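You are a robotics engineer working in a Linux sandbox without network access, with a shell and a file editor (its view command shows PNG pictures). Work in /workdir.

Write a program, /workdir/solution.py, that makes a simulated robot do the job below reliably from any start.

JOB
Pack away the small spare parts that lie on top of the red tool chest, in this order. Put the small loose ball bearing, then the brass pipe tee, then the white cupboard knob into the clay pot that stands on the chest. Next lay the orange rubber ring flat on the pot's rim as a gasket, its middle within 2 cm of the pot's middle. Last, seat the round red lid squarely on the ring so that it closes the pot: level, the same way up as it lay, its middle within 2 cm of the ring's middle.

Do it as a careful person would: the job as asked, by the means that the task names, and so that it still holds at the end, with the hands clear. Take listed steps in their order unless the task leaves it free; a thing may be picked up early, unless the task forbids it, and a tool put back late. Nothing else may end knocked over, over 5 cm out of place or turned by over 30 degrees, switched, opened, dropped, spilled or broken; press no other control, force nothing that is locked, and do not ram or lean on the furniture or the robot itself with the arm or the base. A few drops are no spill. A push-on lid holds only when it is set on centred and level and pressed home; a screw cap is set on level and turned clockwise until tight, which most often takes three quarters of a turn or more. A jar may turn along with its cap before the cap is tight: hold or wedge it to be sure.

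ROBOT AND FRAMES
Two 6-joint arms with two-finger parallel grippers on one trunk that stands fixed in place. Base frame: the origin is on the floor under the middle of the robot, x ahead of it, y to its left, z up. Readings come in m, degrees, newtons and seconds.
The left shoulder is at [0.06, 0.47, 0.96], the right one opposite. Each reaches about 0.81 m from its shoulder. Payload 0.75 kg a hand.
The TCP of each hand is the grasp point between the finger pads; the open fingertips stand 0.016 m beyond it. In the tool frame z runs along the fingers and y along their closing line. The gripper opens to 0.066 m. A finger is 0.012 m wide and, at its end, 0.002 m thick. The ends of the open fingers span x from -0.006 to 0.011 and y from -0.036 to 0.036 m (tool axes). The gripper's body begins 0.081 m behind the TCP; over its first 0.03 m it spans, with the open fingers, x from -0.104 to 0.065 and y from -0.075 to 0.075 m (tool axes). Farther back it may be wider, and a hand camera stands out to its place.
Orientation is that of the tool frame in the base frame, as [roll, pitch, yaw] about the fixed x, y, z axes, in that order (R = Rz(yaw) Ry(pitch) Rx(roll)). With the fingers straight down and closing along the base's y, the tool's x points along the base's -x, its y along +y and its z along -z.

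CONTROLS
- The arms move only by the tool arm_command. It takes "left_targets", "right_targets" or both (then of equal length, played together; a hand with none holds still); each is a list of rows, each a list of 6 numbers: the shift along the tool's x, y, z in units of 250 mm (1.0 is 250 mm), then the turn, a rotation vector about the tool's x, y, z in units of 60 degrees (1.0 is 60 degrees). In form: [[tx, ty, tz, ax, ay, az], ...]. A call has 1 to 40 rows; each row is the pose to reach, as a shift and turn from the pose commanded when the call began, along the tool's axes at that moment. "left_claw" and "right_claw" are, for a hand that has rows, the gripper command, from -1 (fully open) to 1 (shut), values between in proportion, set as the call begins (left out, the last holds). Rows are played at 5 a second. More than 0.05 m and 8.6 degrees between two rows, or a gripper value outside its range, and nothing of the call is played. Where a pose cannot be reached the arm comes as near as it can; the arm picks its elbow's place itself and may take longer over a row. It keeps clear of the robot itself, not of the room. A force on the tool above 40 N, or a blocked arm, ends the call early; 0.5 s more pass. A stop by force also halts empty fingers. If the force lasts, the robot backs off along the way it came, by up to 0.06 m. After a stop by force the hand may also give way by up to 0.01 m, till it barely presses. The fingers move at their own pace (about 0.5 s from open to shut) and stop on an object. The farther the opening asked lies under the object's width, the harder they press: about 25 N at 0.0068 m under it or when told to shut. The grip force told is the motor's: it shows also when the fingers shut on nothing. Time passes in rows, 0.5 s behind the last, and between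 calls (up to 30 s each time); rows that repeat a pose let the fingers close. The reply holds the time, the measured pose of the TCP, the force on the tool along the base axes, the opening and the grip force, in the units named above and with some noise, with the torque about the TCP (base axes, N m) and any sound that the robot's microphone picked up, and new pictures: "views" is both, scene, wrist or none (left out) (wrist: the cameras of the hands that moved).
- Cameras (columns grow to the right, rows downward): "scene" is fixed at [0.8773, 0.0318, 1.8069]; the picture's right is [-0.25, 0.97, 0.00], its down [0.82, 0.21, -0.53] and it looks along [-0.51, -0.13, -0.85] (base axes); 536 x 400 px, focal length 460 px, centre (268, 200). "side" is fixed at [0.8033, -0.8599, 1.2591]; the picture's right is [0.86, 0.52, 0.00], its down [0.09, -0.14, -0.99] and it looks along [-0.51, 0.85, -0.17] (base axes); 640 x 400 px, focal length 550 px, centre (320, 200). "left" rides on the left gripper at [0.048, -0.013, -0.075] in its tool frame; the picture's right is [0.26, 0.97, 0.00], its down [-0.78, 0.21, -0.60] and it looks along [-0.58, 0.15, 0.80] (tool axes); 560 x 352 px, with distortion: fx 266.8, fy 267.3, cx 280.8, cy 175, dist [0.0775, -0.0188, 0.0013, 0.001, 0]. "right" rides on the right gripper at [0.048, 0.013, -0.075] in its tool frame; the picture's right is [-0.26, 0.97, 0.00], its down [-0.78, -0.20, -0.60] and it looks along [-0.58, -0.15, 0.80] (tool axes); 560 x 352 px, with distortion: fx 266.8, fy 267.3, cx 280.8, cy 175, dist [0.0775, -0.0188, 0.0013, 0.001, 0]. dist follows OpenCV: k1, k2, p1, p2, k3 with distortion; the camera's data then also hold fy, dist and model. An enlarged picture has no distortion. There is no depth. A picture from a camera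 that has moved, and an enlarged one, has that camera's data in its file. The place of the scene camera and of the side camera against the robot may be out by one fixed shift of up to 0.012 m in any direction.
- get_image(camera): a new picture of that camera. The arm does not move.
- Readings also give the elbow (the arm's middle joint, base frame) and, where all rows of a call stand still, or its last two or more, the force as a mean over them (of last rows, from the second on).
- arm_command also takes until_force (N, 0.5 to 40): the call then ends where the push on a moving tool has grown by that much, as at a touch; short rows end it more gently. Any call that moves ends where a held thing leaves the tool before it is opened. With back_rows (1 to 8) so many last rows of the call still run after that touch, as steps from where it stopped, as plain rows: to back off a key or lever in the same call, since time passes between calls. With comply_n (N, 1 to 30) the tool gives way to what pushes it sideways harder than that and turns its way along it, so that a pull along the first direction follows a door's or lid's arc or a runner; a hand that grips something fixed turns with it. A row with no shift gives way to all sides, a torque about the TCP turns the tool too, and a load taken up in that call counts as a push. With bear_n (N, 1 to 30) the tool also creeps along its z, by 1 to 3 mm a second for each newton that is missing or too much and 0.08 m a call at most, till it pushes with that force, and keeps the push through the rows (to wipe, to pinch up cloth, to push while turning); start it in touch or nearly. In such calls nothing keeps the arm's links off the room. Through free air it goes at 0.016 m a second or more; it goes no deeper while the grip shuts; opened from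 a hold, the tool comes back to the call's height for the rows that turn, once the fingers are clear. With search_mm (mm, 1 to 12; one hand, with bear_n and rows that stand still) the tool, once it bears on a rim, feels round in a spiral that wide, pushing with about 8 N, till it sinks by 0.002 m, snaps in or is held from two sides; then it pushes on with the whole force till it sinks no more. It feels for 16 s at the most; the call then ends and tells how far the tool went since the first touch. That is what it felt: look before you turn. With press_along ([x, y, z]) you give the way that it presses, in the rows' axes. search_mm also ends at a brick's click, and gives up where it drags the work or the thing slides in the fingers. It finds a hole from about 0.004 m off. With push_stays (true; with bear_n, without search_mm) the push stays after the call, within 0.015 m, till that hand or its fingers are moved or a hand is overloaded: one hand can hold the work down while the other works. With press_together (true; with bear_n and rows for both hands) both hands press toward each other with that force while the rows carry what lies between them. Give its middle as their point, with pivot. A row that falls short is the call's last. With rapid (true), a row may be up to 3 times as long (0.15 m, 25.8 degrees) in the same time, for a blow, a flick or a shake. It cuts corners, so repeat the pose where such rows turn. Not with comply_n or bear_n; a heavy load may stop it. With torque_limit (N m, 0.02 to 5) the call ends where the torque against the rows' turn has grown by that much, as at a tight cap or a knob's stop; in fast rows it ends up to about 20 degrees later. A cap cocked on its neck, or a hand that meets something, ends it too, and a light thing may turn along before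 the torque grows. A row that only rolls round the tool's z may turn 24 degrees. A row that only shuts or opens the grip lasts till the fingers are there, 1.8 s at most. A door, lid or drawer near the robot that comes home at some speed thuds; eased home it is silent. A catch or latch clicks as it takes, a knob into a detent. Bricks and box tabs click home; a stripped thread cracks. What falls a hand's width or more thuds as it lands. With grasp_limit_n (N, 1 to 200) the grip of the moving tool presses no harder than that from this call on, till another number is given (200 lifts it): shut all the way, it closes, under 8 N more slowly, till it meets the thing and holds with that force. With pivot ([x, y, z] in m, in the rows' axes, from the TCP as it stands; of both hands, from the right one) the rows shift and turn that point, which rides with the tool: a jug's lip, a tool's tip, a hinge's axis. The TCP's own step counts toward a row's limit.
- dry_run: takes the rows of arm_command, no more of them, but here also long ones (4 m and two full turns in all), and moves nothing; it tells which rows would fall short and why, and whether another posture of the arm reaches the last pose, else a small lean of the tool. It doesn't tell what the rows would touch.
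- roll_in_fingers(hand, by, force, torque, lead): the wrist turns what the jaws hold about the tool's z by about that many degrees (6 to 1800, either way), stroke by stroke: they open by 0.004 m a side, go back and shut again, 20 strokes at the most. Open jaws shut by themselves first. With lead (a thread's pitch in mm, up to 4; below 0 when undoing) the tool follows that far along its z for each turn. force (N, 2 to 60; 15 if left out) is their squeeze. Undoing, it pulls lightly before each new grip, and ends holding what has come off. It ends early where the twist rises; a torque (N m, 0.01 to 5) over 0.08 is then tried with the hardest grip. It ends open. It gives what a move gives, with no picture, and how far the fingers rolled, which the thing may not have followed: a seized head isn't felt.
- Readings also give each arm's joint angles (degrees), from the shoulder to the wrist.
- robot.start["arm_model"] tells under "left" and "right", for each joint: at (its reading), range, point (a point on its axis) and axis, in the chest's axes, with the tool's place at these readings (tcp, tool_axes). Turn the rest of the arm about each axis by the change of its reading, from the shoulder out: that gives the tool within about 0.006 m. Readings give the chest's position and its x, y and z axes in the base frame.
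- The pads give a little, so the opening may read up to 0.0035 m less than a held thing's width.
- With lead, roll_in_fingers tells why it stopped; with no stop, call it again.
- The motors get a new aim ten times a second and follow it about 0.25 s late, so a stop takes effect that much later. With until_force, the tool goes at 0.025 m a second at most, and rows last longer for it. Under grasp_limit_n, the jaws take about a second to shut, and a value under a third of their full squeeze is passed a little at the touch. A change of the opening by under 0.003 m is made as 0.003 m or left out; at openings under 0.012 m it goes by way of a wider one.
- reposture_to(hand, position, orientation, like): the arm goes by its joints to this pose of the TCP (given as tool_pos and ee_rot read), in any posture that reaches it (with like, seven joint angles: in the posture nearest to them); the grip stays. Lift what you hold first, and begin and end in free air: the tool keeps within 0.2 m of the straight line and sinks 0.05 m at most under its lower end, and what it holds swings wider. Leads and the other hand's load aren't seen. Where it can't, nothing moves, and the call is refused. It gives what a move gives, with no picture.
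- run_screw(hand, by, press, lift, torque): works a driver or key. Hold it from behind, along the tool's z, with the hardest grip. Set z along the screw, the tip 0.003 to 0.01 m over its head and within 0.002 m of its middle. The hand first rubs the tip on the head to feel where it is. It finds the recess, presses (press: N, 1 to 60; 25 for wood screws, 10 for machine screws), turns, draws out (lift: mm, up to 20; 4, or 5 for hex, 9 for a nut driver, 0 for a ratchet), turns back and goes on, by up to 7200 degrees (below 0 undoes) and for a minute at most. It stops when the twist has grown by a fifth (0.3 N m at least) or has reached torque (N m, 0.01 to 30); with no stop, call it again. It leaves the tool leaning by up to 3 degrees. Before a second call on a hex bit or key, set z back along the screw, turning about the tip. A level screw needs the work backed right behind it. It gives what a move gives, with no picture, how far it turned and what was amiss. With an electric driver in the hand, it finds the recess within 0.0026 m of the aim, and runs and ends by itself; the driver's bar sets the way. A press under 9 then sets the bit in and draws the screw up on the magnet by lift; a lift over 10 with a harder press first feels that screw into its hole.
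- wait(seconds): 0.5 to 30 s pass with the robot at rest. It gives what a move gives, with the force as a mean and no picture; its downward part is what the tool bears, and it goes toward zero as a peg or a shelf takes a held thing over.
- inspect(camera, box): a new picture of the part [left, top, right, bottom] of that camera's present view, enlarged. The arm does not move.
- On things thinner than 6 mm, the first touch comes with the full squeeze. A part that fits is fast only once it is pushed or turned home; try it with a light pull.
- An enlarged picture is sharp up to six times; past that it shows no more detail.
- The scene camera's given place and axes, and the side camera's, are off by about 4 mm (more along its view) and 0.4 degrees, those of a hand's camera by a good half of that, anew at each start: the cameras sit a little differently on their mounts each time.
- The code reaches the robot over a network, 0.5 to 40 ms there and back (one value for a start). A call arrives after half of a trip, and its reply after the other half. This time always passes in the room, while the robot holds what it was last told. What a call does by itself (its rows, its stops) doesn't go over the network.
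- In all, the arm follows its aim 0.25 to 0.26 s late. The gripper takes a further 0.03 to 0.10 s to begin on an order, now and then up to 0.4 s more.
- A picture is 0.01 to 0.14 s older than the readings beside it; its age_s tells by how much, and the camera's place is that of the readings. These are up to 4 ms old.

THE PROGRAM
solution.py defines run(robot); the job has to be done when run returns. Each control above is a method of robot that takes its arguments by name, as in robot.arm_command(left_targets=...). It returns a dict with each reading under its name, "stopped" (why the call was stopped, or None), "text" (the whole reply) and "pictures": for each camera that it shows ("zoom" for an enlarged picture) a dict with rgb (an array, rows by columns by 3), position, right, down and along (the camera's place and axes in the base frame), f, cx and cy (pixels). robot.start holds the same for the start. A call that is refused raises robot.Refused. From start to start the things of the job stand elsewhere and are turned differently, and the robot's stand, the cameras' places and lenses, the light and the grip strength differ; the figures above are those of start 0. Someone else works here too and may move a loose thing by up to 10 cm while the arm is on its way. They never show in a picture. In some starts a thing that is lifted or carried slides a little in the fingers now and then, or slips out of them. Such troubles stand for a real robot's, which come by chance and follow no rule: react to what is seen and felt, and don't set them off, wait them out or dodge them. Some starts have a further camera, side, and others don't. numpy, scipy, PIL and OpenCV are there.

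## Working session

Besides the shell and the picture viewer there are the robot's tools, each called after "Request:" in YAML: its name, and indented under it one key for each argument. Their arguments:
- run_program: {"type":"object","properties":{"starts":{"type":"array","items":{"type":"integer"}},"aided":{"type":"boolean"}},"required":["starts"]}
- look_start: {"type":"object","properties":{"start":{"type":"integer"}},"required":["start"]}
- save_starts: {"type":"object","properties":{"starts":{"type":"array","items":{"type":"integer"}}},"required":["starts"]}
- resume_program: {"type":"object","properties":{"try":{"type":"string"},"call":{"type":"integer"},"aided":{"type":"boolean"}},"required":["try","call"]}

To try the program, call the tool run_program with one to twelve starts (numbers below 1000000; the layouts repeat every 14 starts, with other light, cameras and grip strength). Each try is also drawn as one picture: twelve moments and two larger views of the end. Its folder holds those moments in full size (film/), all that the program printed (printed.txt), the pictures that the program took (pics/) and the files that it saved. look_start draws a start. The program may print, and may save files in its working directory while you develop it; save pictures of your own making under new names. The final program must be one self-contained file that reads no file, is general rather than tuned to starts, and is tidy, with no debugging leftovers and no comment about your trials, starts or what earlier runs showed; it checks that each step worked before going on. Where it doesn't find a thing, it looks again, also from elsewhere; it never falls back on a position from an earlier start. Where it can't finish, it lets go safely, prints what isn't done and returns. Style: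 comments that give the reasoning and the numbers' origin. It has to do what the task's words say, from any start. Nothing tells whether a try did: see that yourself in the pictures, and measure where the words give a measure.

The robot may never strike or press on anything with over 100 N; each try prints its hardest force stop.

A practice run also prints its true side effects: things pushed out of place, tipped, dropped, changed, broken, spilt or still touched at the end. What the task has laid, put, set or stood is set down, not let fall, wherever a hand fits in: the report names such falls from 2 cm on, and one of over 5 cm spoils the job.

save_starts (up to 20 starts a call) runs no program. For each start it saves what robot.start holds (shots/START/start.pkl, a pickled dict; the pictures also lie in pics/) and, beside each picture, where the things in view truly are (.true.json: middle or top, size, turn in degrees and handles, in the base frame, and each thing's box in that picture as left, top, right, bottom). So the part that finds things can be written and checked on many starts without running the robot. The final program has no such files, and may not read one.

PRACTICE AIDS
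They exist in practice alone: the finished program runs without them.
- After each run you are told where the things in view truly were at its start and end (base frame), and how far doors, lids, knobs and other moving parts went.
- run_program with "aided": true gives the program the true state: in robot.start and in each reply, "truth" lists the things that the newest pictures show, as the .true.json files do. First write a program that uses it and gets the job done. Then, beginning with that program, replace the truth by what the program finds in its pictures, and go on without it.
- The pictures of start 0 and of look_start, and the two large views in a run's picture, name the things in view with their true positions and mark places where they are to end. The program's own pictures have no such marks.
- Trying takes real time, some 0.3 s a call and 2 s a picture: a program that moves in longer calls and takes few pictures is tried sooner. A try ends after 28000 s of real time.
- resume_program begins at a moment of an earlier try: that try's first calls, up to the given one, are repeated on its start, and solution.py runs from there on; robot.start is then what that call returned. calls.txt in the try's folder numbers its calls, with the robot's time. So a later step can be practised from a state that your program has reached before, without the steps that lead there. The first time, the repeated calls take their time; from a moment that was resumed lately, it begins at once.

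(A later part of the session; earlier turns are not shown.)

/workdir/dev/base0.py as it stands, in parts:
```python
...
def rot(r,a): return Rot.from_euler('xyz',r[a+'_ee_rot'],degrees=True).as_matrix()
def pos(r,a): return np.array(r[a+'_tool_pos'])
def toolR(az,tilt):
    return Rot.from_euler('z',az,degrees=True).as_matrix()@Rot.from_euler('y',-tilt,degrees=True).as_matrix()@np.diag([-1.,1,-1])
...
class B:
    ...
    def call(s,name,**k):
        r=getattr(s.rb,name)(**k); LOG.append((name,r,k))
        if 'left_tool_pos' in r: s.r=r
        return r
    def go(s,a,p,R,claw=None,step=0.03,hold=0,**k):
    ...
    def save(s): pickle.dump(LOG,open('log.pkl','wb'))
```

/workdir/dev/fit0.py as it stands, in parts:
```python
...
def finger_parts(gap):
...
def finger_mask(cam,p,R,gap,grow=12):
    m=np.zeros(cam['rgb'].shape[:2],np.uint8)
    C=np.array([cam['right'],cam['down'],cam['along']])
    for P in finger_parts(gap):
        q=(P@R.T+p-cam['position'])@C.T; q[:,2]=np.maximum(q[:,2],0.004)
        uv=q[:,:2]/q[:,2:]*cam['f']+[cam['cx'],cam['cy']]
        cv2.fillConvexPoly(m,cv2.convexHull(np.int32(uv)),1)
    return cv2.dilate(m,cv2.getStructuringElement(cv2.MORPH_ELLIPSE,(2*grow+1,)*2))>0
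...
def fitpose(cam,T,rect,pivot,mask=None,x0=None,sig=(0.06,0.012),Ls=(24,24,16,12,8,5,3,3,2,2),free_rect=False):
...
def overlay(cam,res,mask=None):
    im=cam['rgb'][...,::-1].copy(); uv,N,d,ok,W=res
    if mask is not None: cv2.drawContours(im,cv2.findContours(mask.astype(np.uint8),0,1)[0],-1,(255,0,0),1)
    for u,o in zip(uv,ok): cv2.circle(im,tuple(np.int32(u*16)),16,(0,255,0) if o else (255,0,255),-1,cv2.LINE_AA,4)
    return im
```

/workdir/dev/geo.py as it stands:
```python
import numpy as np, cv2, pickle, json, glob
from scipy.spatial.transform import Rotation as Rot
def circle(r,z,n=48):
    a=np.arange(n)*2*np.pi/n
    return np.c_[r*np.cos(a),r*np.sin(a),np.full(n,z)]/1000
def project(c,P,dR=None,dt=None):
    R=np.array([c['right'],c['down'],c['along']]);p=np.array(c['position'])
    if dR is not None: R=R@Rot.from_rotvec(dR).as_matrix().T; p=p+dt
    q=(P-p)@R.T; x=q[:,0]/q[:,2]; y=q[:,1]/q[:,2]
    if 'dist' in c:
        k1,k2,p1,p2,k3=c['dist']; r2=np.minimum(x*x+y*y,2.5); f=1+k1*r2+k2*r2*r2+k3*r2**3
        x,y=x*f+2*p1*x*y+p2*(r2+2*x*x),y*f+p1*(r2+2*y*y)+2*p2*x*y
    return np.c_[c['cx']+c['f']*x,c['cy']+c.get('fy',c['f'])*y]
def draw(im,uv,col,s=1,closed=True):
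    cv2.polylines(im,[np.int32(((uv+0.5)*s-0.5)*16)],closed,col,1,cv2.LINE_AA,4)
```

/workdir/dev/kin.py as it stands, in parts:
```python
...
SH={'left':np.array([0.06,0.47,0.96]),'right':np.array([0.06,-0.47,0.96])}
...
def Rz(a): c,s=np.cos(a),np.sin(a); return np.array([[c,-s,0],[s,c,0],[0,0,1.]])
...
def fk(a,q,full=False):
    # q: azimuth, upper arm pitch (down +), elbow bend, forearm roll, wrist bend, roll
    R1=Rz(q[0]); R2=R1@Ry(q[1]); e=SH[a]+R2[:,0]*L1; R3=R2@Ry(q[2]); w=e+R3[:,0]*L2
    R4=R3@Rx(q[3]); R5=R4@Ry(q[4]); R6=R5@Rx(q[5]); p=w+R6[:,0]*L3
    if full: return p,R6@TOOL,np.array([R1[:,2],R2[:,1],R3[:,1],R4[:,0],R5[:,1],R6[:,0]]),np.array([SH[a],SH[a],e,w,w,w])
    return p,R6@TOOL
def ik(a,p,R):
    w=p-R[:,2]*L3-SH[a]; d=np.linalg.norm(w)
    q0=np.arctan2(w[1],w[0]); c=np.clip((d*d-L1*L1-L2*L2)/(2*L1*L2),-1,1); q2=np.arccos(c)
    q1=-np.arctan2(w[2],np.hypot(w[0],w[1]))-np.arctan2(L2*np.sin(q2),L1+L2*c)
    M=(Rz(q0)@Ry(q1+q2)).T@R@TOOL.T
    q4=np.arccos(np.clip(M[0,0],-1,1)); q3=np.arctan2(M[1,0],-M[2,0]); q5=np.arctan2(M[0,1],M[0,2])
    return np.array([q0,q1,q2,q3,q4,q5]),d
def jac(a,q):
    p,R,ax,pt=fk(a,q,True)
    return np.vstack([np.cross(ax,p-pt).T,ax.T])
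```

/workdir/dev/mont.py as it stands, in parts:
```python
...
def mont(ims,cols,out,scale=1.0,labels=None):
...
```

View /tmp/a.png

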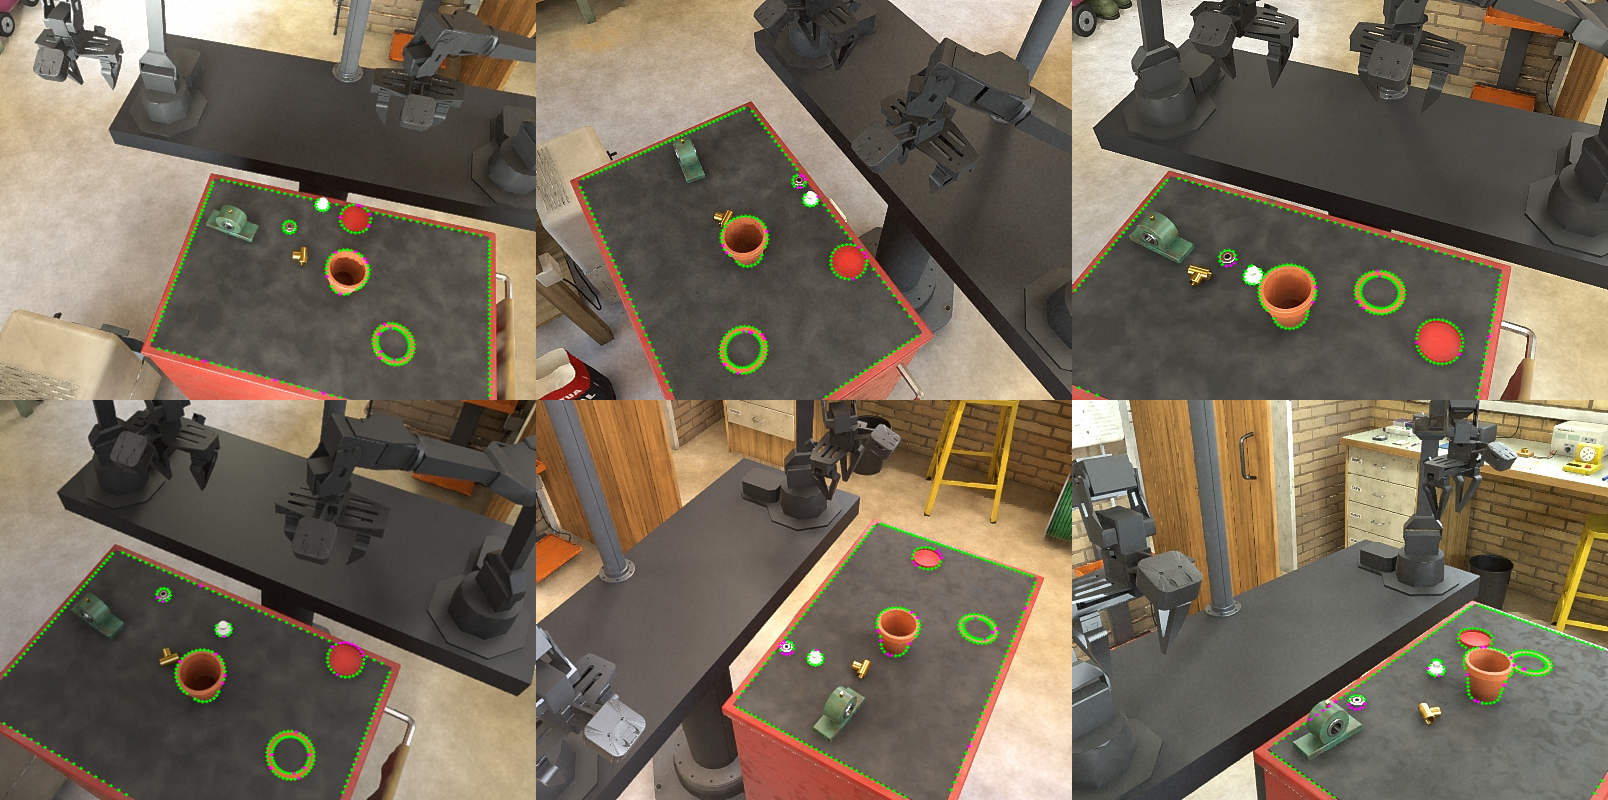

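```bash
cd /workdir; cat > /tmp/f2.py <<'E'
import sys; sys.path.insert(0,'dev')
from fit0 import *; from mont import mont; from kin import *; from base0 import pos,rot
np.set_printoptions(suppress=True,linewidth=200,precision=2)
ims=[];OUT=[]
for st in (1,4,7):
    L=pickle.load(open(f'runs/004_start{st}/log.pkl','rb')); T={t['name']:t for t in L[0][1]['truth']}
    d=T['tool chest spanners drawer']['centre']; rect=np.array([d[0]-0.152,d[0]+0.258,d[1]-0.3195,d[1]+0.3195])
    x0={}
    for e in L:
        r=e[1]
        for a in SH:
            if a not in r.get('pictures',{}) or e[0]=='start': continue
            cam=r['pictures'][a]; p,R=pos(r,a),rot(r,a); m=finger_mask(cam,p,R,r[a+'_finger_gap'])
            best=None
            for xi in [np.zeros(6)]+([x0[a]] if a in x0 else []):
                x,C,res=fitpose(cam,T,rect,p,m,xi)
                sc=(res[3]&(abs(res[2])<1)).sum()
                if best is None or sc>best[0]: best=(sc,x,C,res)
            sc,x,C,res=best; x0[a]=x
            q,_=ik(a,p,R); Z=Rz(q[0])
            print(st,a[0],np.degrees(q).round(0),'rot',np.degrees(Z.T@x[:3]),'t',(Z.T@x[3:6]*1000).round(1),'sd',np.degrees(np.sqrt(np.diag(C)[:3].max())).round(2),(1000*np.sqrt(np.diag(C)[3:6].max())).round(1),sc,res[3].sum())
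            ims.append(overlay(cam,res,m)); OUT.append((st,a,q,x[:6],C[:6,:6],p,R,r.get('qcmd')))
mont(ims[:12],3,'/tmp/a.png',0.9); pickle.dump(OUT,open('/tmp/poses.pkl','wb'))
E
python3 /tmp/f2.py| sed 's/  */ /g'
```

```text
1 l [-42. -54. 32. -0. 105. -0.] rot [0.18 1.11 1.72] t [-3.5 0.2 -4.6] sd 0.19 1.0 161 167
1 l [-42. -45. 30. 0. 91. -0.] rot [0.16 1.05 1.89] t [-1.7 0.9 -6.1] sd 0.24 1.0 174 182
1 l [-42. -62. 58. 0. 71. -0.] rot [-0.12 0.91 1.63] t [-2.1 0.9 -7.2] sd 0.27 1.3 175 182
1 l [-44. -58. 47. 5. 93. -31.] rot [0.04 0.75 1.39] t [-4.5 -0.1 -2.7] sd 0.42 2.4 122 126
1 l [-40. -58. 47. -5. 93. 31.] rot [-0.03 1.2 1.52] t [-2.7 2.7 -5.3] sd 0.22 0.9 185 188
1 l [-25. -49. 32. -0. 96. 0.] rot [-0.11 0.73 1.61] t [-3.4 -0.1 -4.1] sd 0.46 1.9 137 142
1 l [-25. -48. 43. -0. 76. 0.] rot [0.23 0.59 0.76] t [-2.4 0.9 -4.7] sd 0.48 1.0 129 130
1 l [-25. -48. 32. -0. 101. 0.] rot [0.34 0.7 1.91] t [-3. -0.7 -4.2] sd 0.55 2.3 128 134
1 l [-43. -65. 60. -0. 97. -0.] rot [0.65 1.18 1.64] t [-2.8 0.7 -4.1] sd 0.23 0.8 150 157
1 l [-44. -66. 70. -0. 88. -0.] rot [0.61 1.44 1.65] t [-2.4 1.3 -3.1] sd 0.27 0.8 120 125
1 l [-43. -54. 32. -0. 125. -0.] rot [0.91 1.3 1.65] t [-1.9 0.4 -2.3] sd 0.31 1.5 142 152
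1 l [-42. -53. 32. -0. 105. 0.] rot [0.24 1.14 1.65] t [-3.4 0.1 -4.3] sd 0.2 0.9 153 161
1 r [ 47. -54. 32. 0. 101. -0.] rot [ 3.44 -1.14 -0.34] t [-1.2 1.9 -1.8] sd 0.29 1.7 146 152
1 r [ 47. -44. 30. 0. 78. -0.] rot [ 3.93 -0.93 -0.32] t [ 2.8 -3.1 -0.7] sd 0.24 1.3 129 136
1 r [ 54. -52. 39. 0. 104. -0.] rot [ 4.29 -1.07 -0.51] t [ 0.2 -1.7 -1.5] sd 0.25 1.4 151 178
1 r [ 54. -51. 42. 0. 99. -30.] rot [ 4.81 -1.29 -0.8 ] t [-0.2 -0.7 -3.7] sd 0.38 2.8 121 123
1 r [ 54. -51. 42. 0. 99. 30.] rot [ 3.58 -0.81 -0.91] t [ 0.6 -0.2 -1.5] sd 0.23 1.2 127 145
1 r [ 41. -43. 30. 0. 85. 0.] rot [ 3.92 -1.16 -0.68] t [-0.1 -0.6 -0.3] sd 0.61 2.3 56 59
1 r [ 57. -51. 46. 0. 86. -0.] rot [ 4.51 -1.11 -1.07] t [-0.4 -2.3 0.3] sd 0.22 1.1 144 161
1 r [ 48. -52. 32. 0. 100. -0.] rot [ 3.58 -1.12 -0.35] t [-0.9 1.4 -1.7] sd 0.29 1.6 157 161
4 l [-41. -64. 48. -0. 102. -0.] rot [4.25 0.26 0.18] t [ 0.4 4.4 -2.1] sd 0.24 1.0 117 124
4 l [-41. -55. 45. -0. 90. -0.] rot [ 4.26 0.24 -0.14] t [ 1.1 2.5 -2. ] sd 0.18 0.7 132 157
4 l [-41. -72. 72. -0. 67. -0.] rot [ 4.32 0.2 -0.77] t [ 1.5 2. -3.4] sd 0.19 0.9 159 171
4 l [-43. -69. 63. 5. 87. -32.] rot [ 4.43 1.05 -0.2 ] t [ 4.2 3.4 -0.1] sd 0.27 1.4 162 173
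4 l [-39. -69. 63. -6. 88. 32.] rot [ 3.89 0.36 -0.66] t [ 2.9 6.2 -3.3] sd 0.24 1.2 174 179
4 l [-24. -48. 31. -1. 95. 0.] rot [ 4.28 1.27 -0.53] t [3.7 1.6 0.2] sd 0.62 2.1 94 106
4 l [-24. -48. 41. -0. 77. -0.] rot [ 4.25 -0.33 -1.65] t [ 0.9 2.2 -5.3] sd 1.15 3.2 109 115
4 l [-24. -48. 32. -0. 100. -0.] rot [4.03 0.95 0.01] t [2.9 2.1 0.3] sd 0.57 2.1 104 110
4 l [-14. -72. 67. -1. 95. 0.] rot [ 5.33 -0.05 -0.77] t [ 0.5 0.6 -1.5] sd 0.51 1.6 127 130
4 l [-14. -72. 78. -1. 86. 0.] rot [ 4.9 0.25 -1.37] t [ 1.4 2.8 -0.6] sd 0.38 1.0 132 136
4 l [-14. -61. 44. -0. 121. 0.] rot [ 4.96 -0.09 -0. ] t [-0.4 -1.5 -1.4] sd 0.53 2.2 124 126
4 l [-41. -63. 48. -0. 101. 0.] rot [4.32 0.24 0.05] t [ 0.4 4.3 -2.6] sd 0.23 1.0 116 123
4 r [ 51. -53. 32. -0. 99. -0.] rot [-1.67 -0.55 4.66] t [ 1.1 0.9 -1.2] sd 0.3 1.2 154 160
4 r [ 51. -43. 31. -1. 75. -0.] rot [-3.01 -0.48 4.26] t [ 4.1 0.2 -1.9] sd 0.24 1.1 116 132
4 r [ 59. -56. 46. -1. 102. 0.] rot [ 0.2 -0.11 4.95] t [ 3.3 -2.2 0.7] sd 0.21 0.9 152 172
4 r [ 59. -55. 49. -1. 96. -30.] rot [ 0.41 -0.28 4.96] t [ 3.9 -1.2 -2.6] sd 0.59 1.9 99 106
4 r [ 59. -55. 49. -1. 96. 30.] rot [-0.9 0.19 5.07] t [ 3. -1.2 -0.6] sd 0.23 0.8 132 148
4 r [ 49. -43. 31. -1. 91. 0.] rot [-1.74 -0.39 4.47] t [ 3. 1.9 -1. ] sd 0.26 1.7 95 111
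4 r [ 54. -56. 55. -1. 84. 0.] rot [-1.33 -0.51 4.7 ] t [ 3.1 0.3 -1.5] sd 0.2 0.9 125 143
4 r [ 51. -53. 32. -0. 98. -0.] rot [-1.85 -0.53 4.73] t [ 0.9 1.3 -1.7] sd 0.28 1.1 155 163
7 l [-49. -52. 30. -0. 90. -0.] rot [ 1.38 -2.07 -0.06] t [ 1.5 -5.6 0.4] sd 0.21 1.0 167 170
7 l [-49. -44. 30. -0. 73. -0.] rot [ 1.57 -2.16 -0.3 ] t [ 4.2 -4.9 0.6] sd 0.41 1.0 98 102
7 l [-49. -47. 35. -0. 78. -0.] rot [ 1.59 -2.08 -0.1 ] t [ 2.9 -6.4 1. ] sd 0.36 1.0 115 120
7 l [-52. -47. 32. 10. 91. -32.] rot [ 1.58 -1.73 -0.51] t [ 3.2 -6.3 1.4] sd 0.22 1.0 103 106
7 l [-45. -47. 32. -10. 91. 32.] rot [ 1.05 -2.12 0.03] t [ 2.3 -4.7 -0.5] sd 0.49 1.7 104 111
7 l [-23. -46. 30. -1. 89. 0.] rot [ 1.48 -2.81 -0.41] t [-2.2 -3.8 -1.5] sd 0.81 3.0 115 117
7 l [-23. -42. 32. -1. 78. 0.] rot [ 1.69 -2.66 -0.39] t [-1.4 -4.1 0.1] sd 0.66 1.8 119 121
7 l [-23. -46. 32. -1. 93. 0.] rot [ 1.43 -2.82 -0.5 ] t [-1.1 -3.2 -2.2] sd 0.8 2.7 110 113
7 l [-40. -61. 54. -0. 99. 0.] rot [ 1.45 -2.05 -0.48] t [ 2.6 -4.8 -1. ] sd 0.22 0.8 140 147
7 l [-40. -62. 64. -0. 89. 0.] rot [ 1.48 -1.87 -0.76] t [ 3.2 -4.5 -0.1] sd 0.18 0.6 129 136
7 l [-40. -55. 32. -0. 119. -0.] rot [ 1.29 -2.11 -0.29] t [ 1.2 -5.4 -3. ] sd 0.23 1.1 146 152
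7 l [-48. -51. 30. -0. 90. -0.] rot [ 1.44 -2.03 -0.06] t [ 1.4 -5.7 0.5] sd 0.2 0.9 175 177
7 r [ 42. -73. 60. 0. 93. -0.] rot [-0.76 -0.19 1.7 ] t [ 0.8 3.6 -3.4] sd 0.33 1.2 163 176
7 r [ 42. -60. 55. -0. 75. -0.] rot [-0.73 -0.17 1.61] t [ 2.6 2. -3.7] sd 0.2 1.1 131 145
7 r [ 36. -57. 44. 0. 102. -0.] rot [-0.24 -0.41 1.68] t [ 0.1 4.1 -2.3] sd 0.21 0.9 107 112
7 r [ 36. -53. 46. 0. 97. -30.] rot [0.89 0.31 1.71] t [ 0.6 0.8 -2.2] sd 0.27 0.8 144 152
7 r [ 36. -53. 46. 0. 97. 30.] rot [ 0.15 -0.09 1.66] t [0.6 2. 0.1] sd 0.41 1.2 69 73
7 r [ 32. -53. 47. 0. 87. 0.] rot [ 0.06 -0.22 1.73] t [-0.3 1.8 -0. ] sd 0.26 1.1 68 69
7 r [ 46. -55. 53. 0. 84. -0.] rot [0.43 0.11 1.58] t [ 1.2 -0.1 -1.8] sd 0.35 0.8 149 180
7 r [ 42. -71. 59. 0. 92. -0.] rot [-0.59 -0.14 1.76] t [ 1.1 3.4 -2.9] sd 0.3 1.1 157 178
```

View /tmp/a.png

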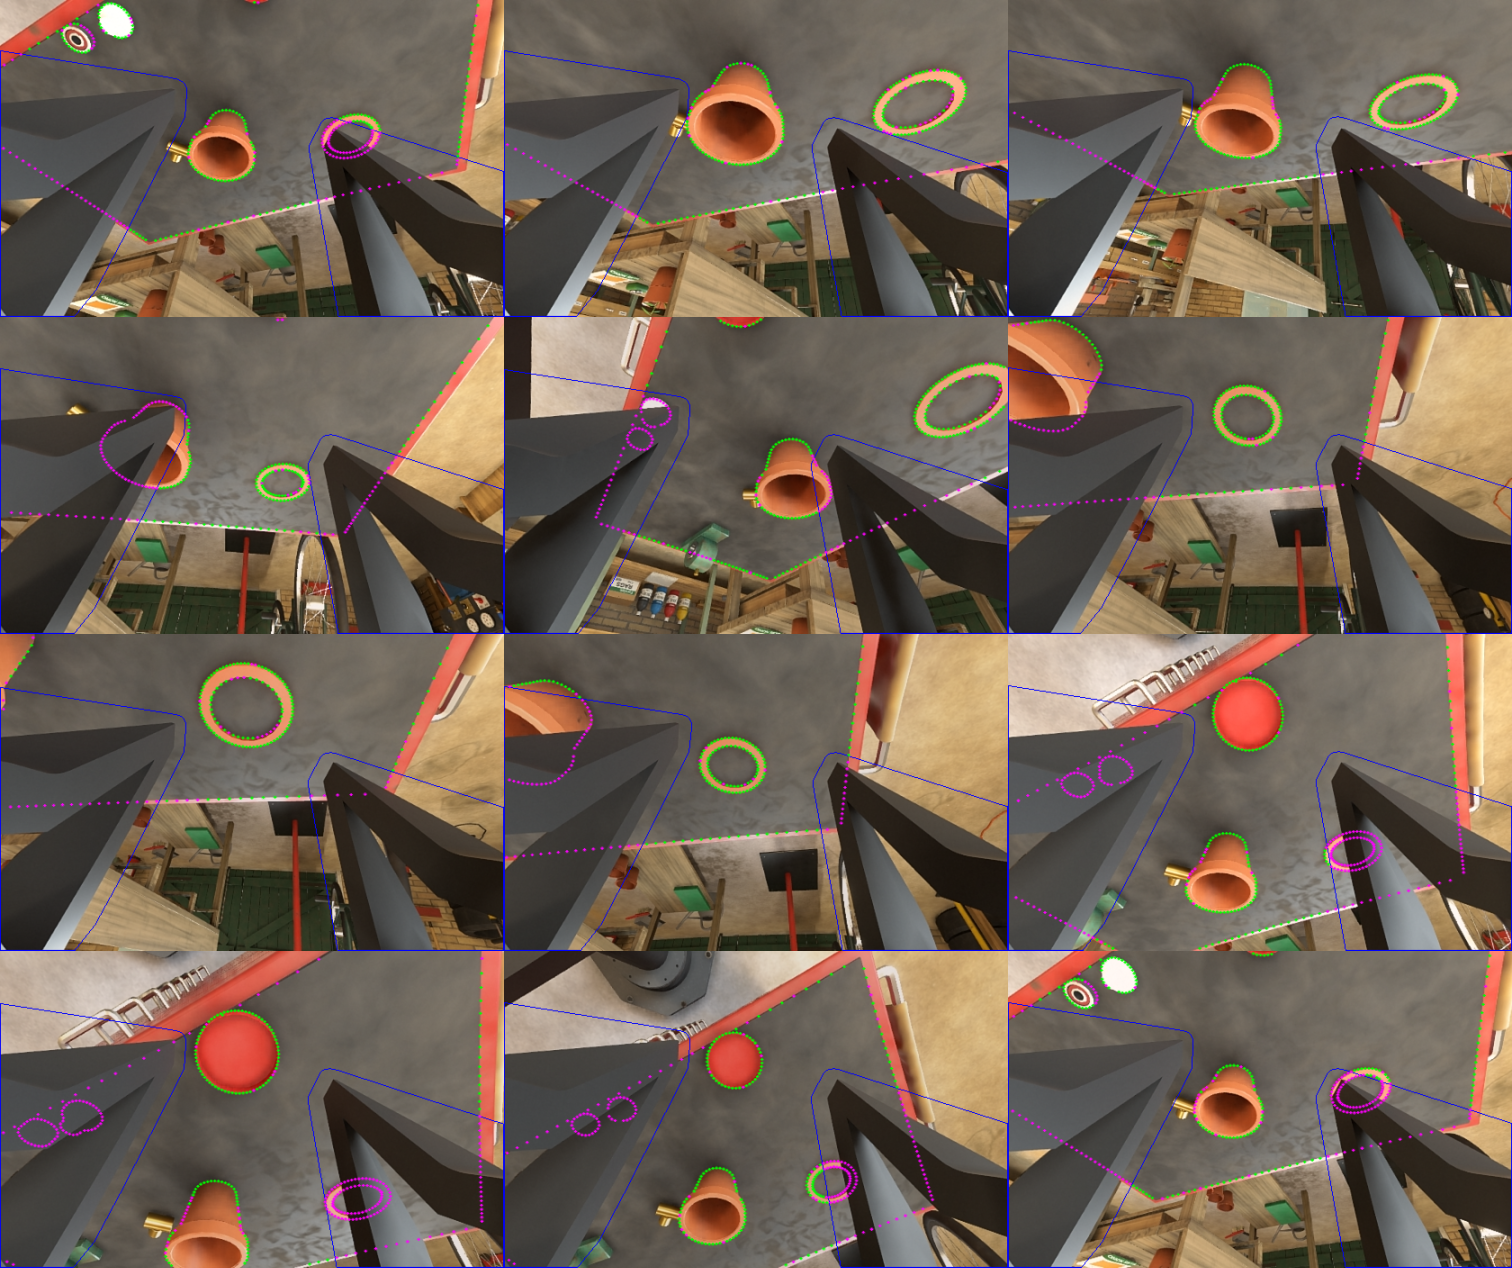

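```bash
cd /workdir; cat > /tmp/f3.py <<'E'
import sys; sys.path.insert(0,'dev')
from kin import *; import pickle
np.set_printoptions(suppress=True,linewidth=200,precision=2)
O=pickle.load(open('/tmp/poses.pkl','rb'))
def design(a,q,R):
    J=jac(a,q); J=np.vstack([J[3:],J[:3]]); p,_,ax,pt=fk(a,q,True)
    # gravity lever of hand+forearm about each joint
    com=p-R[:,2]*0.12
    g=np.array([ax[i]@np.cross(com-pt[i],[0,0,-1]) for i in range(6)])
    M=np.block([[R,np.zeros((3,3))],[np.zeros((3,3)),R]])
    return np.c_[J,(J*g)[:,1:5],M]
for name,sg in [('offs',[1.5,1,1,3,3,3]+[1e-3]*4+[.3]*3+[2]*3),('offs+sag',[1.5,1,1,3,3,3]+[1.5,1.5,5,5]+[.3]*3+[2]*3),('tool',[.3]*6+[1e-3]*4+[3]*3+[4]*3)]:
  sg=np.array(sg,float); sg[:13]=np.radians(sg[:13]); sg[13:]/=1000; tot=0
  print(name)
  for st in(1,4,7):
    for a in SH:
        D=[o for o in O if o[0]==st and o[1]==a]; H=np.diag(1/sg**2); b=np.zeros(16); As=[]
        for o in D:
            A=design(a,o[2],o[6]); W=np.linalg.inv(o[4]+np.diag([0.002**2]*3+[0.0005**2]*3)); H+=A.T@W@A; b+=A.T@W@o[3]; As.append((A,W))
        x=np.linalg.solve(H,b); E=np.array([o[3]-A@x for o,(A,W) in zip(D,As)]); chi=np.mean([e@W@e for e,(A,W) in zip(E,As)])
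        print(' ',st,a[0],np.degrees(x[:6]),np.degrees(x[6:10]),np.degrees(x[10:13]),x[13:]*1000,'res',np.degrees(E[:,:3].std(0)),E[:,3:].std(0)*1000,'chi',chi.round(1))
E
python3 /tmp/f3.py| sed 's/  */ /g'
```

```text
offs
 1 l [-0.1 0.21 0.1 0.43 0.7 -1.64] [-0. -0. 0. -0.] [ 0.09 0.07 -0.02] [0.77 0.38 1.23] res [0.19 0.21 0.26] [0.87 0.7 0.89] chi 5.1
 1 r [-1.65 -0.47 0.5 4.07 -0.48 -0.16] [-0. -0. -0. 0.] [-0.03 -0.55 -0. ] [0.02 0.14 2.27] res [0.26 0.22 0.17] [1.56 0.83 0.98] chi 4.1
 4 l [-1.2 0.55 -0.58 3.91 0.43 -0.19] [-0. 0. -0. 0.] [-0.49 -0.08 -0. ] [-0.07 -0.93 0.21] res [0.33 0.45 0.41] [1.62 1.73 1.48] chi 6.5
 4 r [ 0.09 0.34 -0.59 -0.24 0.3 -4.82] [-0. -0. -0. -0.] [ 0.3 -0.38 -0.05] [-1.54 -0.22 0.85] res [0.18 0.4 0.13] [1.53 0.75 1.01] chi 4.1
 7 l [-0.48 -0.07 -0.06 0.85 -1.41 0.18] [-0. -0. -0. 0.] [-0.54 -0.38 0. ] [ 2.91 -3.12 0.9 ] res [0.11 0.31 0.11] [1.38 1.64 1. ] chi 6.8
 7 r [-0. 0.2 -0.07 0.13 0.03 -1.65] [-0. 0. -0. 0.] [ 0.05 -0.21 -0.02] [-0.1 1.7 0.35] res [0.25 0.42 0.05] [1.27 0.92 1.39] chi 5.7
offs+sag
 1 l [-0.1 1.29 -0.16 0.44 0.88 -1.65] [-1.62 -0.21 0.15 -1.74] [ 0.08 -0.09 -0.02] [1.52 0.36 0.26] res [0.17 0.16 0.26] [0.78 0.72 0.89] chi 4.3
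 1 r [-1.65 -0.33 0.54 4.07 -0.5 -0.15] [-0.33 -0.06 -0.06 1.61] [-0.03 -0.55 -0. ] [-0.03 0.13 2.37] res [0.26 0.23 0.17] [1.55 0.86 0.96] chi 4.1
 4 l [-1.19 1.34 -1.19 3.91 0.66 -0.18] [-1.34 0.78 -0.87 1.63] [-0.5 -0.17 -0. ] [ 0.61 -1.01 0.6 ] res [0.32 0.46 0.41] [1.72 1.67 1.4 ] chi 5.6
 4 r [ 0.09 0.35 -0.51 -0.24 0.33 -4.83] [ 0.09 -0.44 -0.03 -1.19] [ 0.29 -0.41 -0.05] [-1.42 -0.2 0.64] res [0.18 0.39 0.13] [1.52 0.74 1. ] chi 4.0
 7 l [-0.48 0.66 -0.1 0.87 -1.27 0.18] [-1.13 -0.91 -0.56 2.59] [-0.52 -0.44 0. ] [ 3.5 -3.1 1.12] res [0.11 0.29 0.11] [1.3 1.66 1.01] chi 6.1
 7 r [ 0. 0.79 -0.33 0.11 0.12 -1.64] [-1.08 0.37 -0.1 0.62] [ 0.05 -0.26 -0.02] [0.15 1.73 0.38] res [0.23 0.44 0.05] [1.29 0.89 1.22] chi 5.1
tool
 1 l [-0.07 0.13 0.23 0.37 0.49 -0.02] [-0. 0. -0. -0.] [ 0.04 0.23 -1.62] [1.01 0.44 1.26] res [0.19 0.21 0.26] [0.87 0.7 0.9 ] chi 5.2
 1 r [-1.04 -0.26 -0.04 2.89 0.04 0. ] [-0. -0. -0. 0.] [-1.02 -0.81 0.3 ] [-0.09 -1.22 3.62] res [0.42 0.29 0.15] [1.56 0.85 1. ] chi 9.5
 4 l [-0.8 0.37 -0.24 3.14 0.19 0. ] [-0. 0. -0. 0.] [-1.2 0.01 0.15] [-0.53 -1.59 0.04] res [0.34 0.48 0.49] [1.63 1.57 1.48] chi 8.9
 4 r [ 0.05 0.17 -0.16 -0.12 0.06 -0.05] [ 0. -0. -0. -0.] [ 0.44 -0.42 -4.85] [-2.11 -0.19 0.18] res [0.16 0.4 0.12] [1.62 0.81 1.06] chi 4.2
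 7 l [-0.33 0.08 -0.47 0.58 -0.92 0. ] [-0. -0. 0. -0.] [-0.8 -0.62 0.3 ] [ 2.65 -3.73 1.7 ] res [0.16 0.31 0.14] [1.4 1.63 1.03] chi 6.9
 7 r [-0.02 0.15 -0. 0.11 0.02 -0.02] [-0. 0. -0. 0.] [ 0.04 -0.24 -1.66] [-0.33 1.96 0.46] res [0.25 0.42 0.05] [1.31 0.91 1.38] chi 5.6
```

```bash
cd /workdir; cat dev/base0.py dev/kin.py > solution.py; cat >> solution.py <<'E'
def run(robot):
    b=B(robot)
    try:
        for a,s in (('left',1),('right',-1)):
            b.go(a,[0.25,s*0.47,1.16],toolR(0,0))
            b.go(a,[0.25,s*0.62,1.10],toolR(s*40,-15))
        for claw in (-1,-0.35,0.2,0.7,1):
            r=b.call('arm_command',left_targets=[[0]*6]*4,right_targets=[[0]*6]*4,left_claw=claw,right_claw=claw,views='wrist')
            print(claw,r['left_finger_gap'],r['right_finger_gap'],r['left_gripper_force'])
            if claw in(-1,0.2):
                for a in SH: b.call('inspect',camera=a,box=[170,50,400,190])
    finally: b.save()
E
```

```text
(no output)
```

Request:
run_program:
  starts: [20,21,22,23,24,25]

```text
start 20: the program ran to its end; ended at 17 s after 13 calls; force stops 0; side effects: none; picture: runs/005_start20/film.png
truly, at the start (base frame, m): ball bearing middle [0.323, -0.148, 0.903], turned 8.0 degrees; clay pot middle [0.486, -0.06, 0.934], turned 90.0 degrees; pipe tee middle [0.477, -0.145, 0.907], turned -46.0 degrees; cupboard knob middle [0.416, -0.186, 0.91], turned 115.0 degrees; rubber jar ring middle [0.529, 0.202, 0.899], turned -110.0 degrees; spare jar lid middle [0.413, 0.164, 0.903], turned 53.0 degrees; bearing block middle [0.466, -0.32, 0.935], turned -98.0 degrees; tool chest spanners drawer middle [0.453, -0.08, 0.817], slid to 0.0 (shut 0.0, open 0.304); tool chest sockets drawer middle [0.45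, -0.08, 0.747], slid to 0.0 (shut 0.0, open 0.304)
truly, at the end (base frame, m): ball bearing middle [0.323, -0.148, 0.903], turned 8.0 degrees; clay pot middle [0.486, -0.06, 0.934], turned 90.0 degrees; pipe tee middle [0.477, -0.145, 0.907], turned -46.0 degrees; cupboard knob middle [0.416, -0.186, 0.91], turned 115.0 degrees; rubber jar ring middle [0.529, 0.202, 0.899], turned -110.0 degrees; spare jar lid middle [0.413, 0.164, 0.903], turned 53.0 degrees; bearing block middle [0.466, -0.32, 0.935], turned -98.0 degrees
truly, parts that move: tool chest spanners drawer slides from 0 (shut) to 304 (open) mm: 0 at the start, 0 to 0 on the way, 0 at the end; tool chest sockets drawer slides from 0 (shut) to 304 (open) mm: 0 at the start, 0 to 0 on the way, 0 at the end
left err [ 3.4  0.6 -1.6] [-0.7  0.2  0. ] F [9.7, -0.6, 7.5] gap 0.0659 None t 3.1
left err [-5.2 -0.1 -2.8] [-0.9 -0.2 -0.5] F [-7.5, -7.2, -6.3] gap 0.0659 None t 5.0
right err [2.5 0.1 0.7] [0.4 0.4 0.2] F [9.5, 1.0, 8.5] gap 0.0659 None t 7.6
right err [-5.8  2.4 -2.8] [ 1.  -0.7  0.3] F [-8.1, 6.4, -7.7] gap 0.0659 None t 9.5
-1 0.0659 0.0659 0.0
-0.35 0.045 0.045 0.1
0.2 0.0259 0.0259 0.1
0.7 0.0101 0.0101 0.0
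1 0.0 0.0 22.3

start 21: the program ran to its end; ended at 17 s after 13 calls; force stops 0; side effects: none; picture: runs/005_start21/film.png
truly, at the start (base frame, m): ball bearing middle [0.474, -0.167, 0.903], turned -81.0 degrees; clay pot middle [0.521, -0.052, 0.934], turned -122.0 degrees; pipe tee middle [0.551, -0.169, 0.907], turned 6.0 degrees; cupboard knob middle [0.436, -0.07, 0.91], turned -106.0 degrees; rubber jar ring middle [0.664, 0.21, 0.899], turned -131.0 degrees; spare jar lid middle [0.415, 0.169, 0.903], turned 97.0 degrees; bearing block middle [0.54, -0.27, 0.935], turned -98.0 degrees; tool chest spanners drawer middle [0.503, -0.03, 0.817], slid to 0.0 (shut 0.0, open 0.304)
truly, at the end (base frame, m): ball bearing middle [0.474, -0.167, 0.903], turned -81.0 degrees; clay pot middle [0.521, -0.052, 0.934], turned -122.0 degrees; pipe tee middle [0.551, -0.169, 0.907], turned 6.0 degrees; cupboard knob middle [0.436, -0.07, 0.91], turned -106.0 degrees; rubber jar ring middle [0.664, 0.21, 0.899], turned -131.0 degrees; spare jar lid middle [0.415, 0.169, 0.903], turned 97.0 degrees
truly, parts that move: tool chest spanners drawer slides from 0 (shut) to 304 (open) mm: 0 at the start, 0 to 0 on the way, 0 at the end
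left err [ 3.5  1.3 -1.4] [-0.9  0.2  0. ] F [10.8, -0.4, 8.4] gap 0.066 None t 3.1
left err [-5.7 -2.2 -0.5] [-0.8 -0.4 -0.7] F [-9.3, -7.8, -7.4] gap 0.066 None t 5.1
right err [ 2.5 -0.6 -2.1] [0.6 0.2 0.1] F [9.0, 1.0, 5.3] gap 0.066 None t 7.7
right err [-4.6  2.   1.8] [ 0.7 -0.7  0.4] F [-8.1, 7.3, -7.0] gap 0.066 None t 9.6
-1 0.066 0.066 0.1
-0.35 0.045 0.045 0.0
0.2 0.026 0.026 0.0
0.7 0.01 0.01 0.0
1 0.0 0.0 26.0

start 22: the program ran to its end; ended at 18 s after 13 calls; force stops 0; side effects: none; picture: runs/005_start22/film.png
truly, at the start (base frame, m): ball bearing middle [0.313, -0.078, 0.903], turned -159.0 degrees; clay pot middle [0.494, -0.033, 0.934], turned 2.0 degrees; pipe tee middle [0.368, -0.026, 0.907], turned -160.0 degrees; cupboard knob middle [0.331, 0.074, 0.91], turned -94.0 degrees; rubber jar ring middle [0.511, 0.176, 0.899], turned 64.0 degrees; spare jar lid middle [0.393, 0.219, 0.903], turned 140.0 degrees; bearing block middle [0.39, -0.212, 0.935], turned -98.0 degrees; tool chest spanners drawer middle [0.453, 0.07, 0.817], slid to 0.0 (shut 0.0, open 0.304)
truly, at the end (base frame, m): ball bearing middle [0.313, -0.078, 0.903], turned -159.0 degrees; clay pot middle [0.494, -0.033, 0.934], turned 2.0 degrees; pipe tee middle [0.368, -0.026, 0.907], turned -160.0 degrees; cupboard knob middle [0.331, 0.074, 0.91], turned -94.0 degrees; rubber jar ring middle [0.511, 0.176, 0.899], turned 64.0 degrees; spare jar lid middle [0.393, 0.219, 0.903], turned 140.0 degrees
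truly, parts that move: tool chest spanners drawer slides from 0 (shut) to 304 (open) mm: 0 at the start, 0 to 0 on the way, 0 at the end
left err [ 2.2  0.  -1.6] [-0.6  0.1  0.1] F [9.1, -0.4, 8.5] gap 0.0661 None t 3.0
left err [-4.4 -2.  -1.2] [-1.  -0.2 -0.7] F [-8.1, -7.1, -6.9] gap 0.0661 None t 4.9
right err [ 2.9 -0.7 -2.1] [0.7 0.2 0.1] F [9.8, 0.7, 8.8] gap 0.0661 None t 7.8
right err [-4.7  2.5 -0.2] [ 0.8 -0.2  0.4] F [-9.5, 8.0, -9.6] gap 0.0661 None t 9.7
-1 0.0661 0.0661 0.0
-0.35 0.0451 0.0451 0.1
0.2 0.0259 0.0259 0.0
0.7 0.0101 0.0101 0.1
1 0.0 0.0 25.9

start 23: the program ran to its end; ended at 17 s after 13 calls; force stops 0; side effects: none; picture: runs/005_start23/film.png
truly, at the start (base frame, m): ball bearing middle [0.332, -0.051, 0.903], turned 111.0 degrees; clay pot middle [0.462, 0.027, 0.934], turned 163.0 degrees; pipe tee middle [0.498, -0.098, 0.907], turned 153.0 degrees; cupboard knob middle [0.317, 0.012, 0.91], turned 158.0 degrees; rubber jar ring middle [0.48, 0.244, 0.899], turned 158.0 degrees; spare jar lid middle [0.316, 0.197, 0.903], turned -83.0 degrees; bearing block middle [0.39, -0.166, 0.935], turned -98.0 degrees; tool chest spanners drawer middle [0.453, 0.02, 0.817], slid to 0.0 (shut 0.0, open 0.304)
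truly, at the end (base frame, m): ball bearing middle [0.332, -0.051, 0.903], turned 111.0 degrees; clay pot middle [0.462, 0.027, 0.934], turned 163.0 degrees; pipe tee middle [0.498, -0.098, 0.907], turned 153.0 degrees; cupboard knob middle [0.317, 0.012, 0.91], turned 158.0 degrees; rubber jar ring middle [0.48, 0.244, 0.899], turned 158.0 degrees; spare jar lid middle [0.316, 0.197, 0.903], turned -83.0 degrees
truly, parts that move: tool chest spanners drawer slides from 0 (shut) to 304 (open) mm: 0 at the start, 0 to 0 on the way, 0 at the end
left err [ 5.2 -0.5 -1.6] [-0.2  0.4 -0.1] F [10.4, -0.8, 8.0] gap 0.0659 None t 2.4
left err [-7.7 -2.1 -1.2] [-1.2 -0.6 -0.6] F [-8.2, -7.1, -6.3] gap 0.0659 None t 4.3
right err [ 4.  -0.7 -2.8] [ 0.9  0.3 -0.1] F [10.3, 1.0, 8.9] gap 0.0659 None t 7.5
right err [-7.1  1.2 -1.2] [ 1.  -0.4  0.5] F [-8.1, 8.3, -7.6] gap 0.0659 None t 9.4
-1 0.0659 0.0659 0.1
-0.35 0.045 0.045 0.0
0.2 0.0259 0.0259 0.0
0.7 0.0099 0.0099 0.0
1 0.0 0.0 22.2

start 24: the program ran to its end; ended at 17 s after 13 calls; force stops 0; side effects: none; picture: runs/005_start24/film.png
truly, at the start (base frame, m): ball bearing middle [0.321, -0.086, 0.903], turned 103.0 degrees; clay pot middle [0.503, -0.008, 0.934], turned 4.0 degrees; pipe tee middle [0.485, -0.115, 0.907], turned 51.0 degrees; cupboard knob middle [0.372, -0.014, 0.91], turned 31.0 degrees; rubber jar ring middle [0.663, 0.222, 0.899], turned -147.0 degrees; spare jar lid middle [0.519, 0.258, 0.903], turned 44.0 degrees; bearing block middle [0.472, -0.22, 0.935], turned -98.0 degrees; tool chest spanners drawer middle [0.453, 0.02, 0.817], slid to 0.0 (shut 0.0, open 0.304)
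truly, at the end (base frame, m): ball bearing middle [0.321, -0.086, 0.903], turned 103.0 degrees; clay pot middle [0.503, -0.008, 0.934], turned 4.0 degrees; pipe tee middle [0.485, -0.115, 0.907], turned 51.0 degrees; cupboard knob middle [0.372, -0.014, 0.91], turned 31.0 degrees; rubber jar ring middle [0.663, 0.222, 0.899], turned -147.0 degrees; spare jar lid middle [0.519, 0.258, 0.903], turned 44.0 degrees
truly, parts that move: tool chest spanners drawer slides from 0 (shut) to 304 (open) mm: 0 at the start, 0 to 0 on the way, 0 at the end
left err [ 3.9 -0.3 -0.4] [-0.6  0.1  0. ] F [10.6, 0.2, 8.6] gap 0.0661 None t 2.7
left err [-5.8  0.  -1.1] [-0.7 -0.6 -0.7] F [-9.1, -7.7, -8.6] gap 0.0661 None t 4.7
right err [ 5.3  0.4 -2.1] [ 0.6  0.2 -0. ] F [10.0, 0.1, 6.6] gap 0.0661 None t 7.8
right err [-6.4  0.8 -0.5] [ 0.9 -0.2  0.5] F [-7.8, 7.1, -6.2] gap 0.0661 None t 9.7
-1 0.0661 0.0661 0.1
-0.35 0.0449 0.0449 0.0
0.2 0.0261 0.0261 0.0
0.7 0.0099 0.0099 0.0
1 0.0 0.0 18.3

start 25: the program ran to its end; ended at 15 s after 13 calls; force stops 0; side effects: none; picture: runs/005_start25/film.png
truly, at the start (base frame, m): ball bearing middle [0.334, 0.008, 0.903], turned -5.0 degrees; clay pot middle [0.433, 0.047, 0.934], turned -92.0 degrees; pipe tee middle [0.464, -0.069, 0.907], turned 37.0 degrees; cupboard knob middle [0.37, -0.059, 0.91], turned 93.0 degrees; rubber jar ring middle [0.601, 0.089, 0.899], turned 76.0 degrees; spare jar lid middle [0.387, 0.255, 0.903], turned 14.0 degrees; bearing block middle [0.448, -0.22, 0.935], turned -98.0 degrees; tool chest spanners drawer middle [0.453, 0.02, 0.817], slid to 0.0 (shut 0.0, open 0.304)
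truly, at the end (base frame, m): ball bearing middle [0.334, 0.008, 0.903], turned -5.0 degrees; clay pot middle [0.433, 0.047, 0.934], turned -92.0 degrees; pipe tee middle [0.464, -0.069, 0.907], turned 37.0 degrees; cupboard knob middle [0.37, -0.059, 0.91], turned 93.0 degrees; rubber jar ring middle [0.601, 0.089, 0.899], turned 76.0 degrees; spare jar lid middle [0.387, 0.255, 0.903], turned 14.0 degrees
truly, parts that move: tool chest spanners drawer slides from 0 (shut) to 304 (open) mm: 0 at the start, 0 to 0 on the way, 0 at the end
left err [ 2.3  0.4 -0.9] [-0.6  0.2 -0.1] F [9.4, -1.9, 8.1] gap 0.066 None t 3.0
left err [-5.5 -1.3 -1.6] [-1.1 -0.4 -0.5] F [-7.7, -7.4, -7.3] gap 0.066 None t 4.9
right err [ 3.6 -0.3  0.1] [-0.1  0.2  0.1] F [9.1, -0.7, 8.1] gap 0.066 None t 5.8
right err [-5.6  4.9 -0.7] [ 0.8 -0.   0.5] F [-7.8, 8.2, -6.5] gap 0.066 None t 7.8
-1 0.066 0.066 0.1
-0.35 0.045 0.045 0.1
0.2 0.026 0.026 0.0
0.7 0.01 0.01 0.1
1 0.0 0.0 17.5
```

```bash
cd /workdir; cat > /tmp/f4.py <<'E'
import sys; sys.path.insert(0,'dev')
from fit0 import *; from mont import mont; from kin import *; from base0 import pos,rot
L=pickle.load(open('runs/005_start22/log.pkl','rb'))
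ims=[]
for e in L[1:]:
    r=e[1]
    for a,cam in r.get('pictures',{}).items():
        im=cam['rgb'][...,::-1].copy(); im=np.uint8(255*(im/255.)**0.7)
        if a=='zoom': a=e[2]['camera']
        else: last=r
        if last[a+'_finger_gap']<0.02 or 0.04<last[a+'_finger_gap']<0.05: continue
        p,R=pos(last,a),rot(last,a)
        for P in finger_parts(last[a+'_finger_gap']):
            for u in project(cam,P[:12]@R.T+p): cv2.circle(im,tuple(np.int32(u*16)),24,(0,255,255),-1,cv2.LINE_AA,4)
        ims.append(im)
mont([ims[i] for i in (0,1,2,3,4,5,6,7)],2,'/tmp/a.png',1.15)
E
python3 /tmp/f4.py
```

```text
(no output)
```

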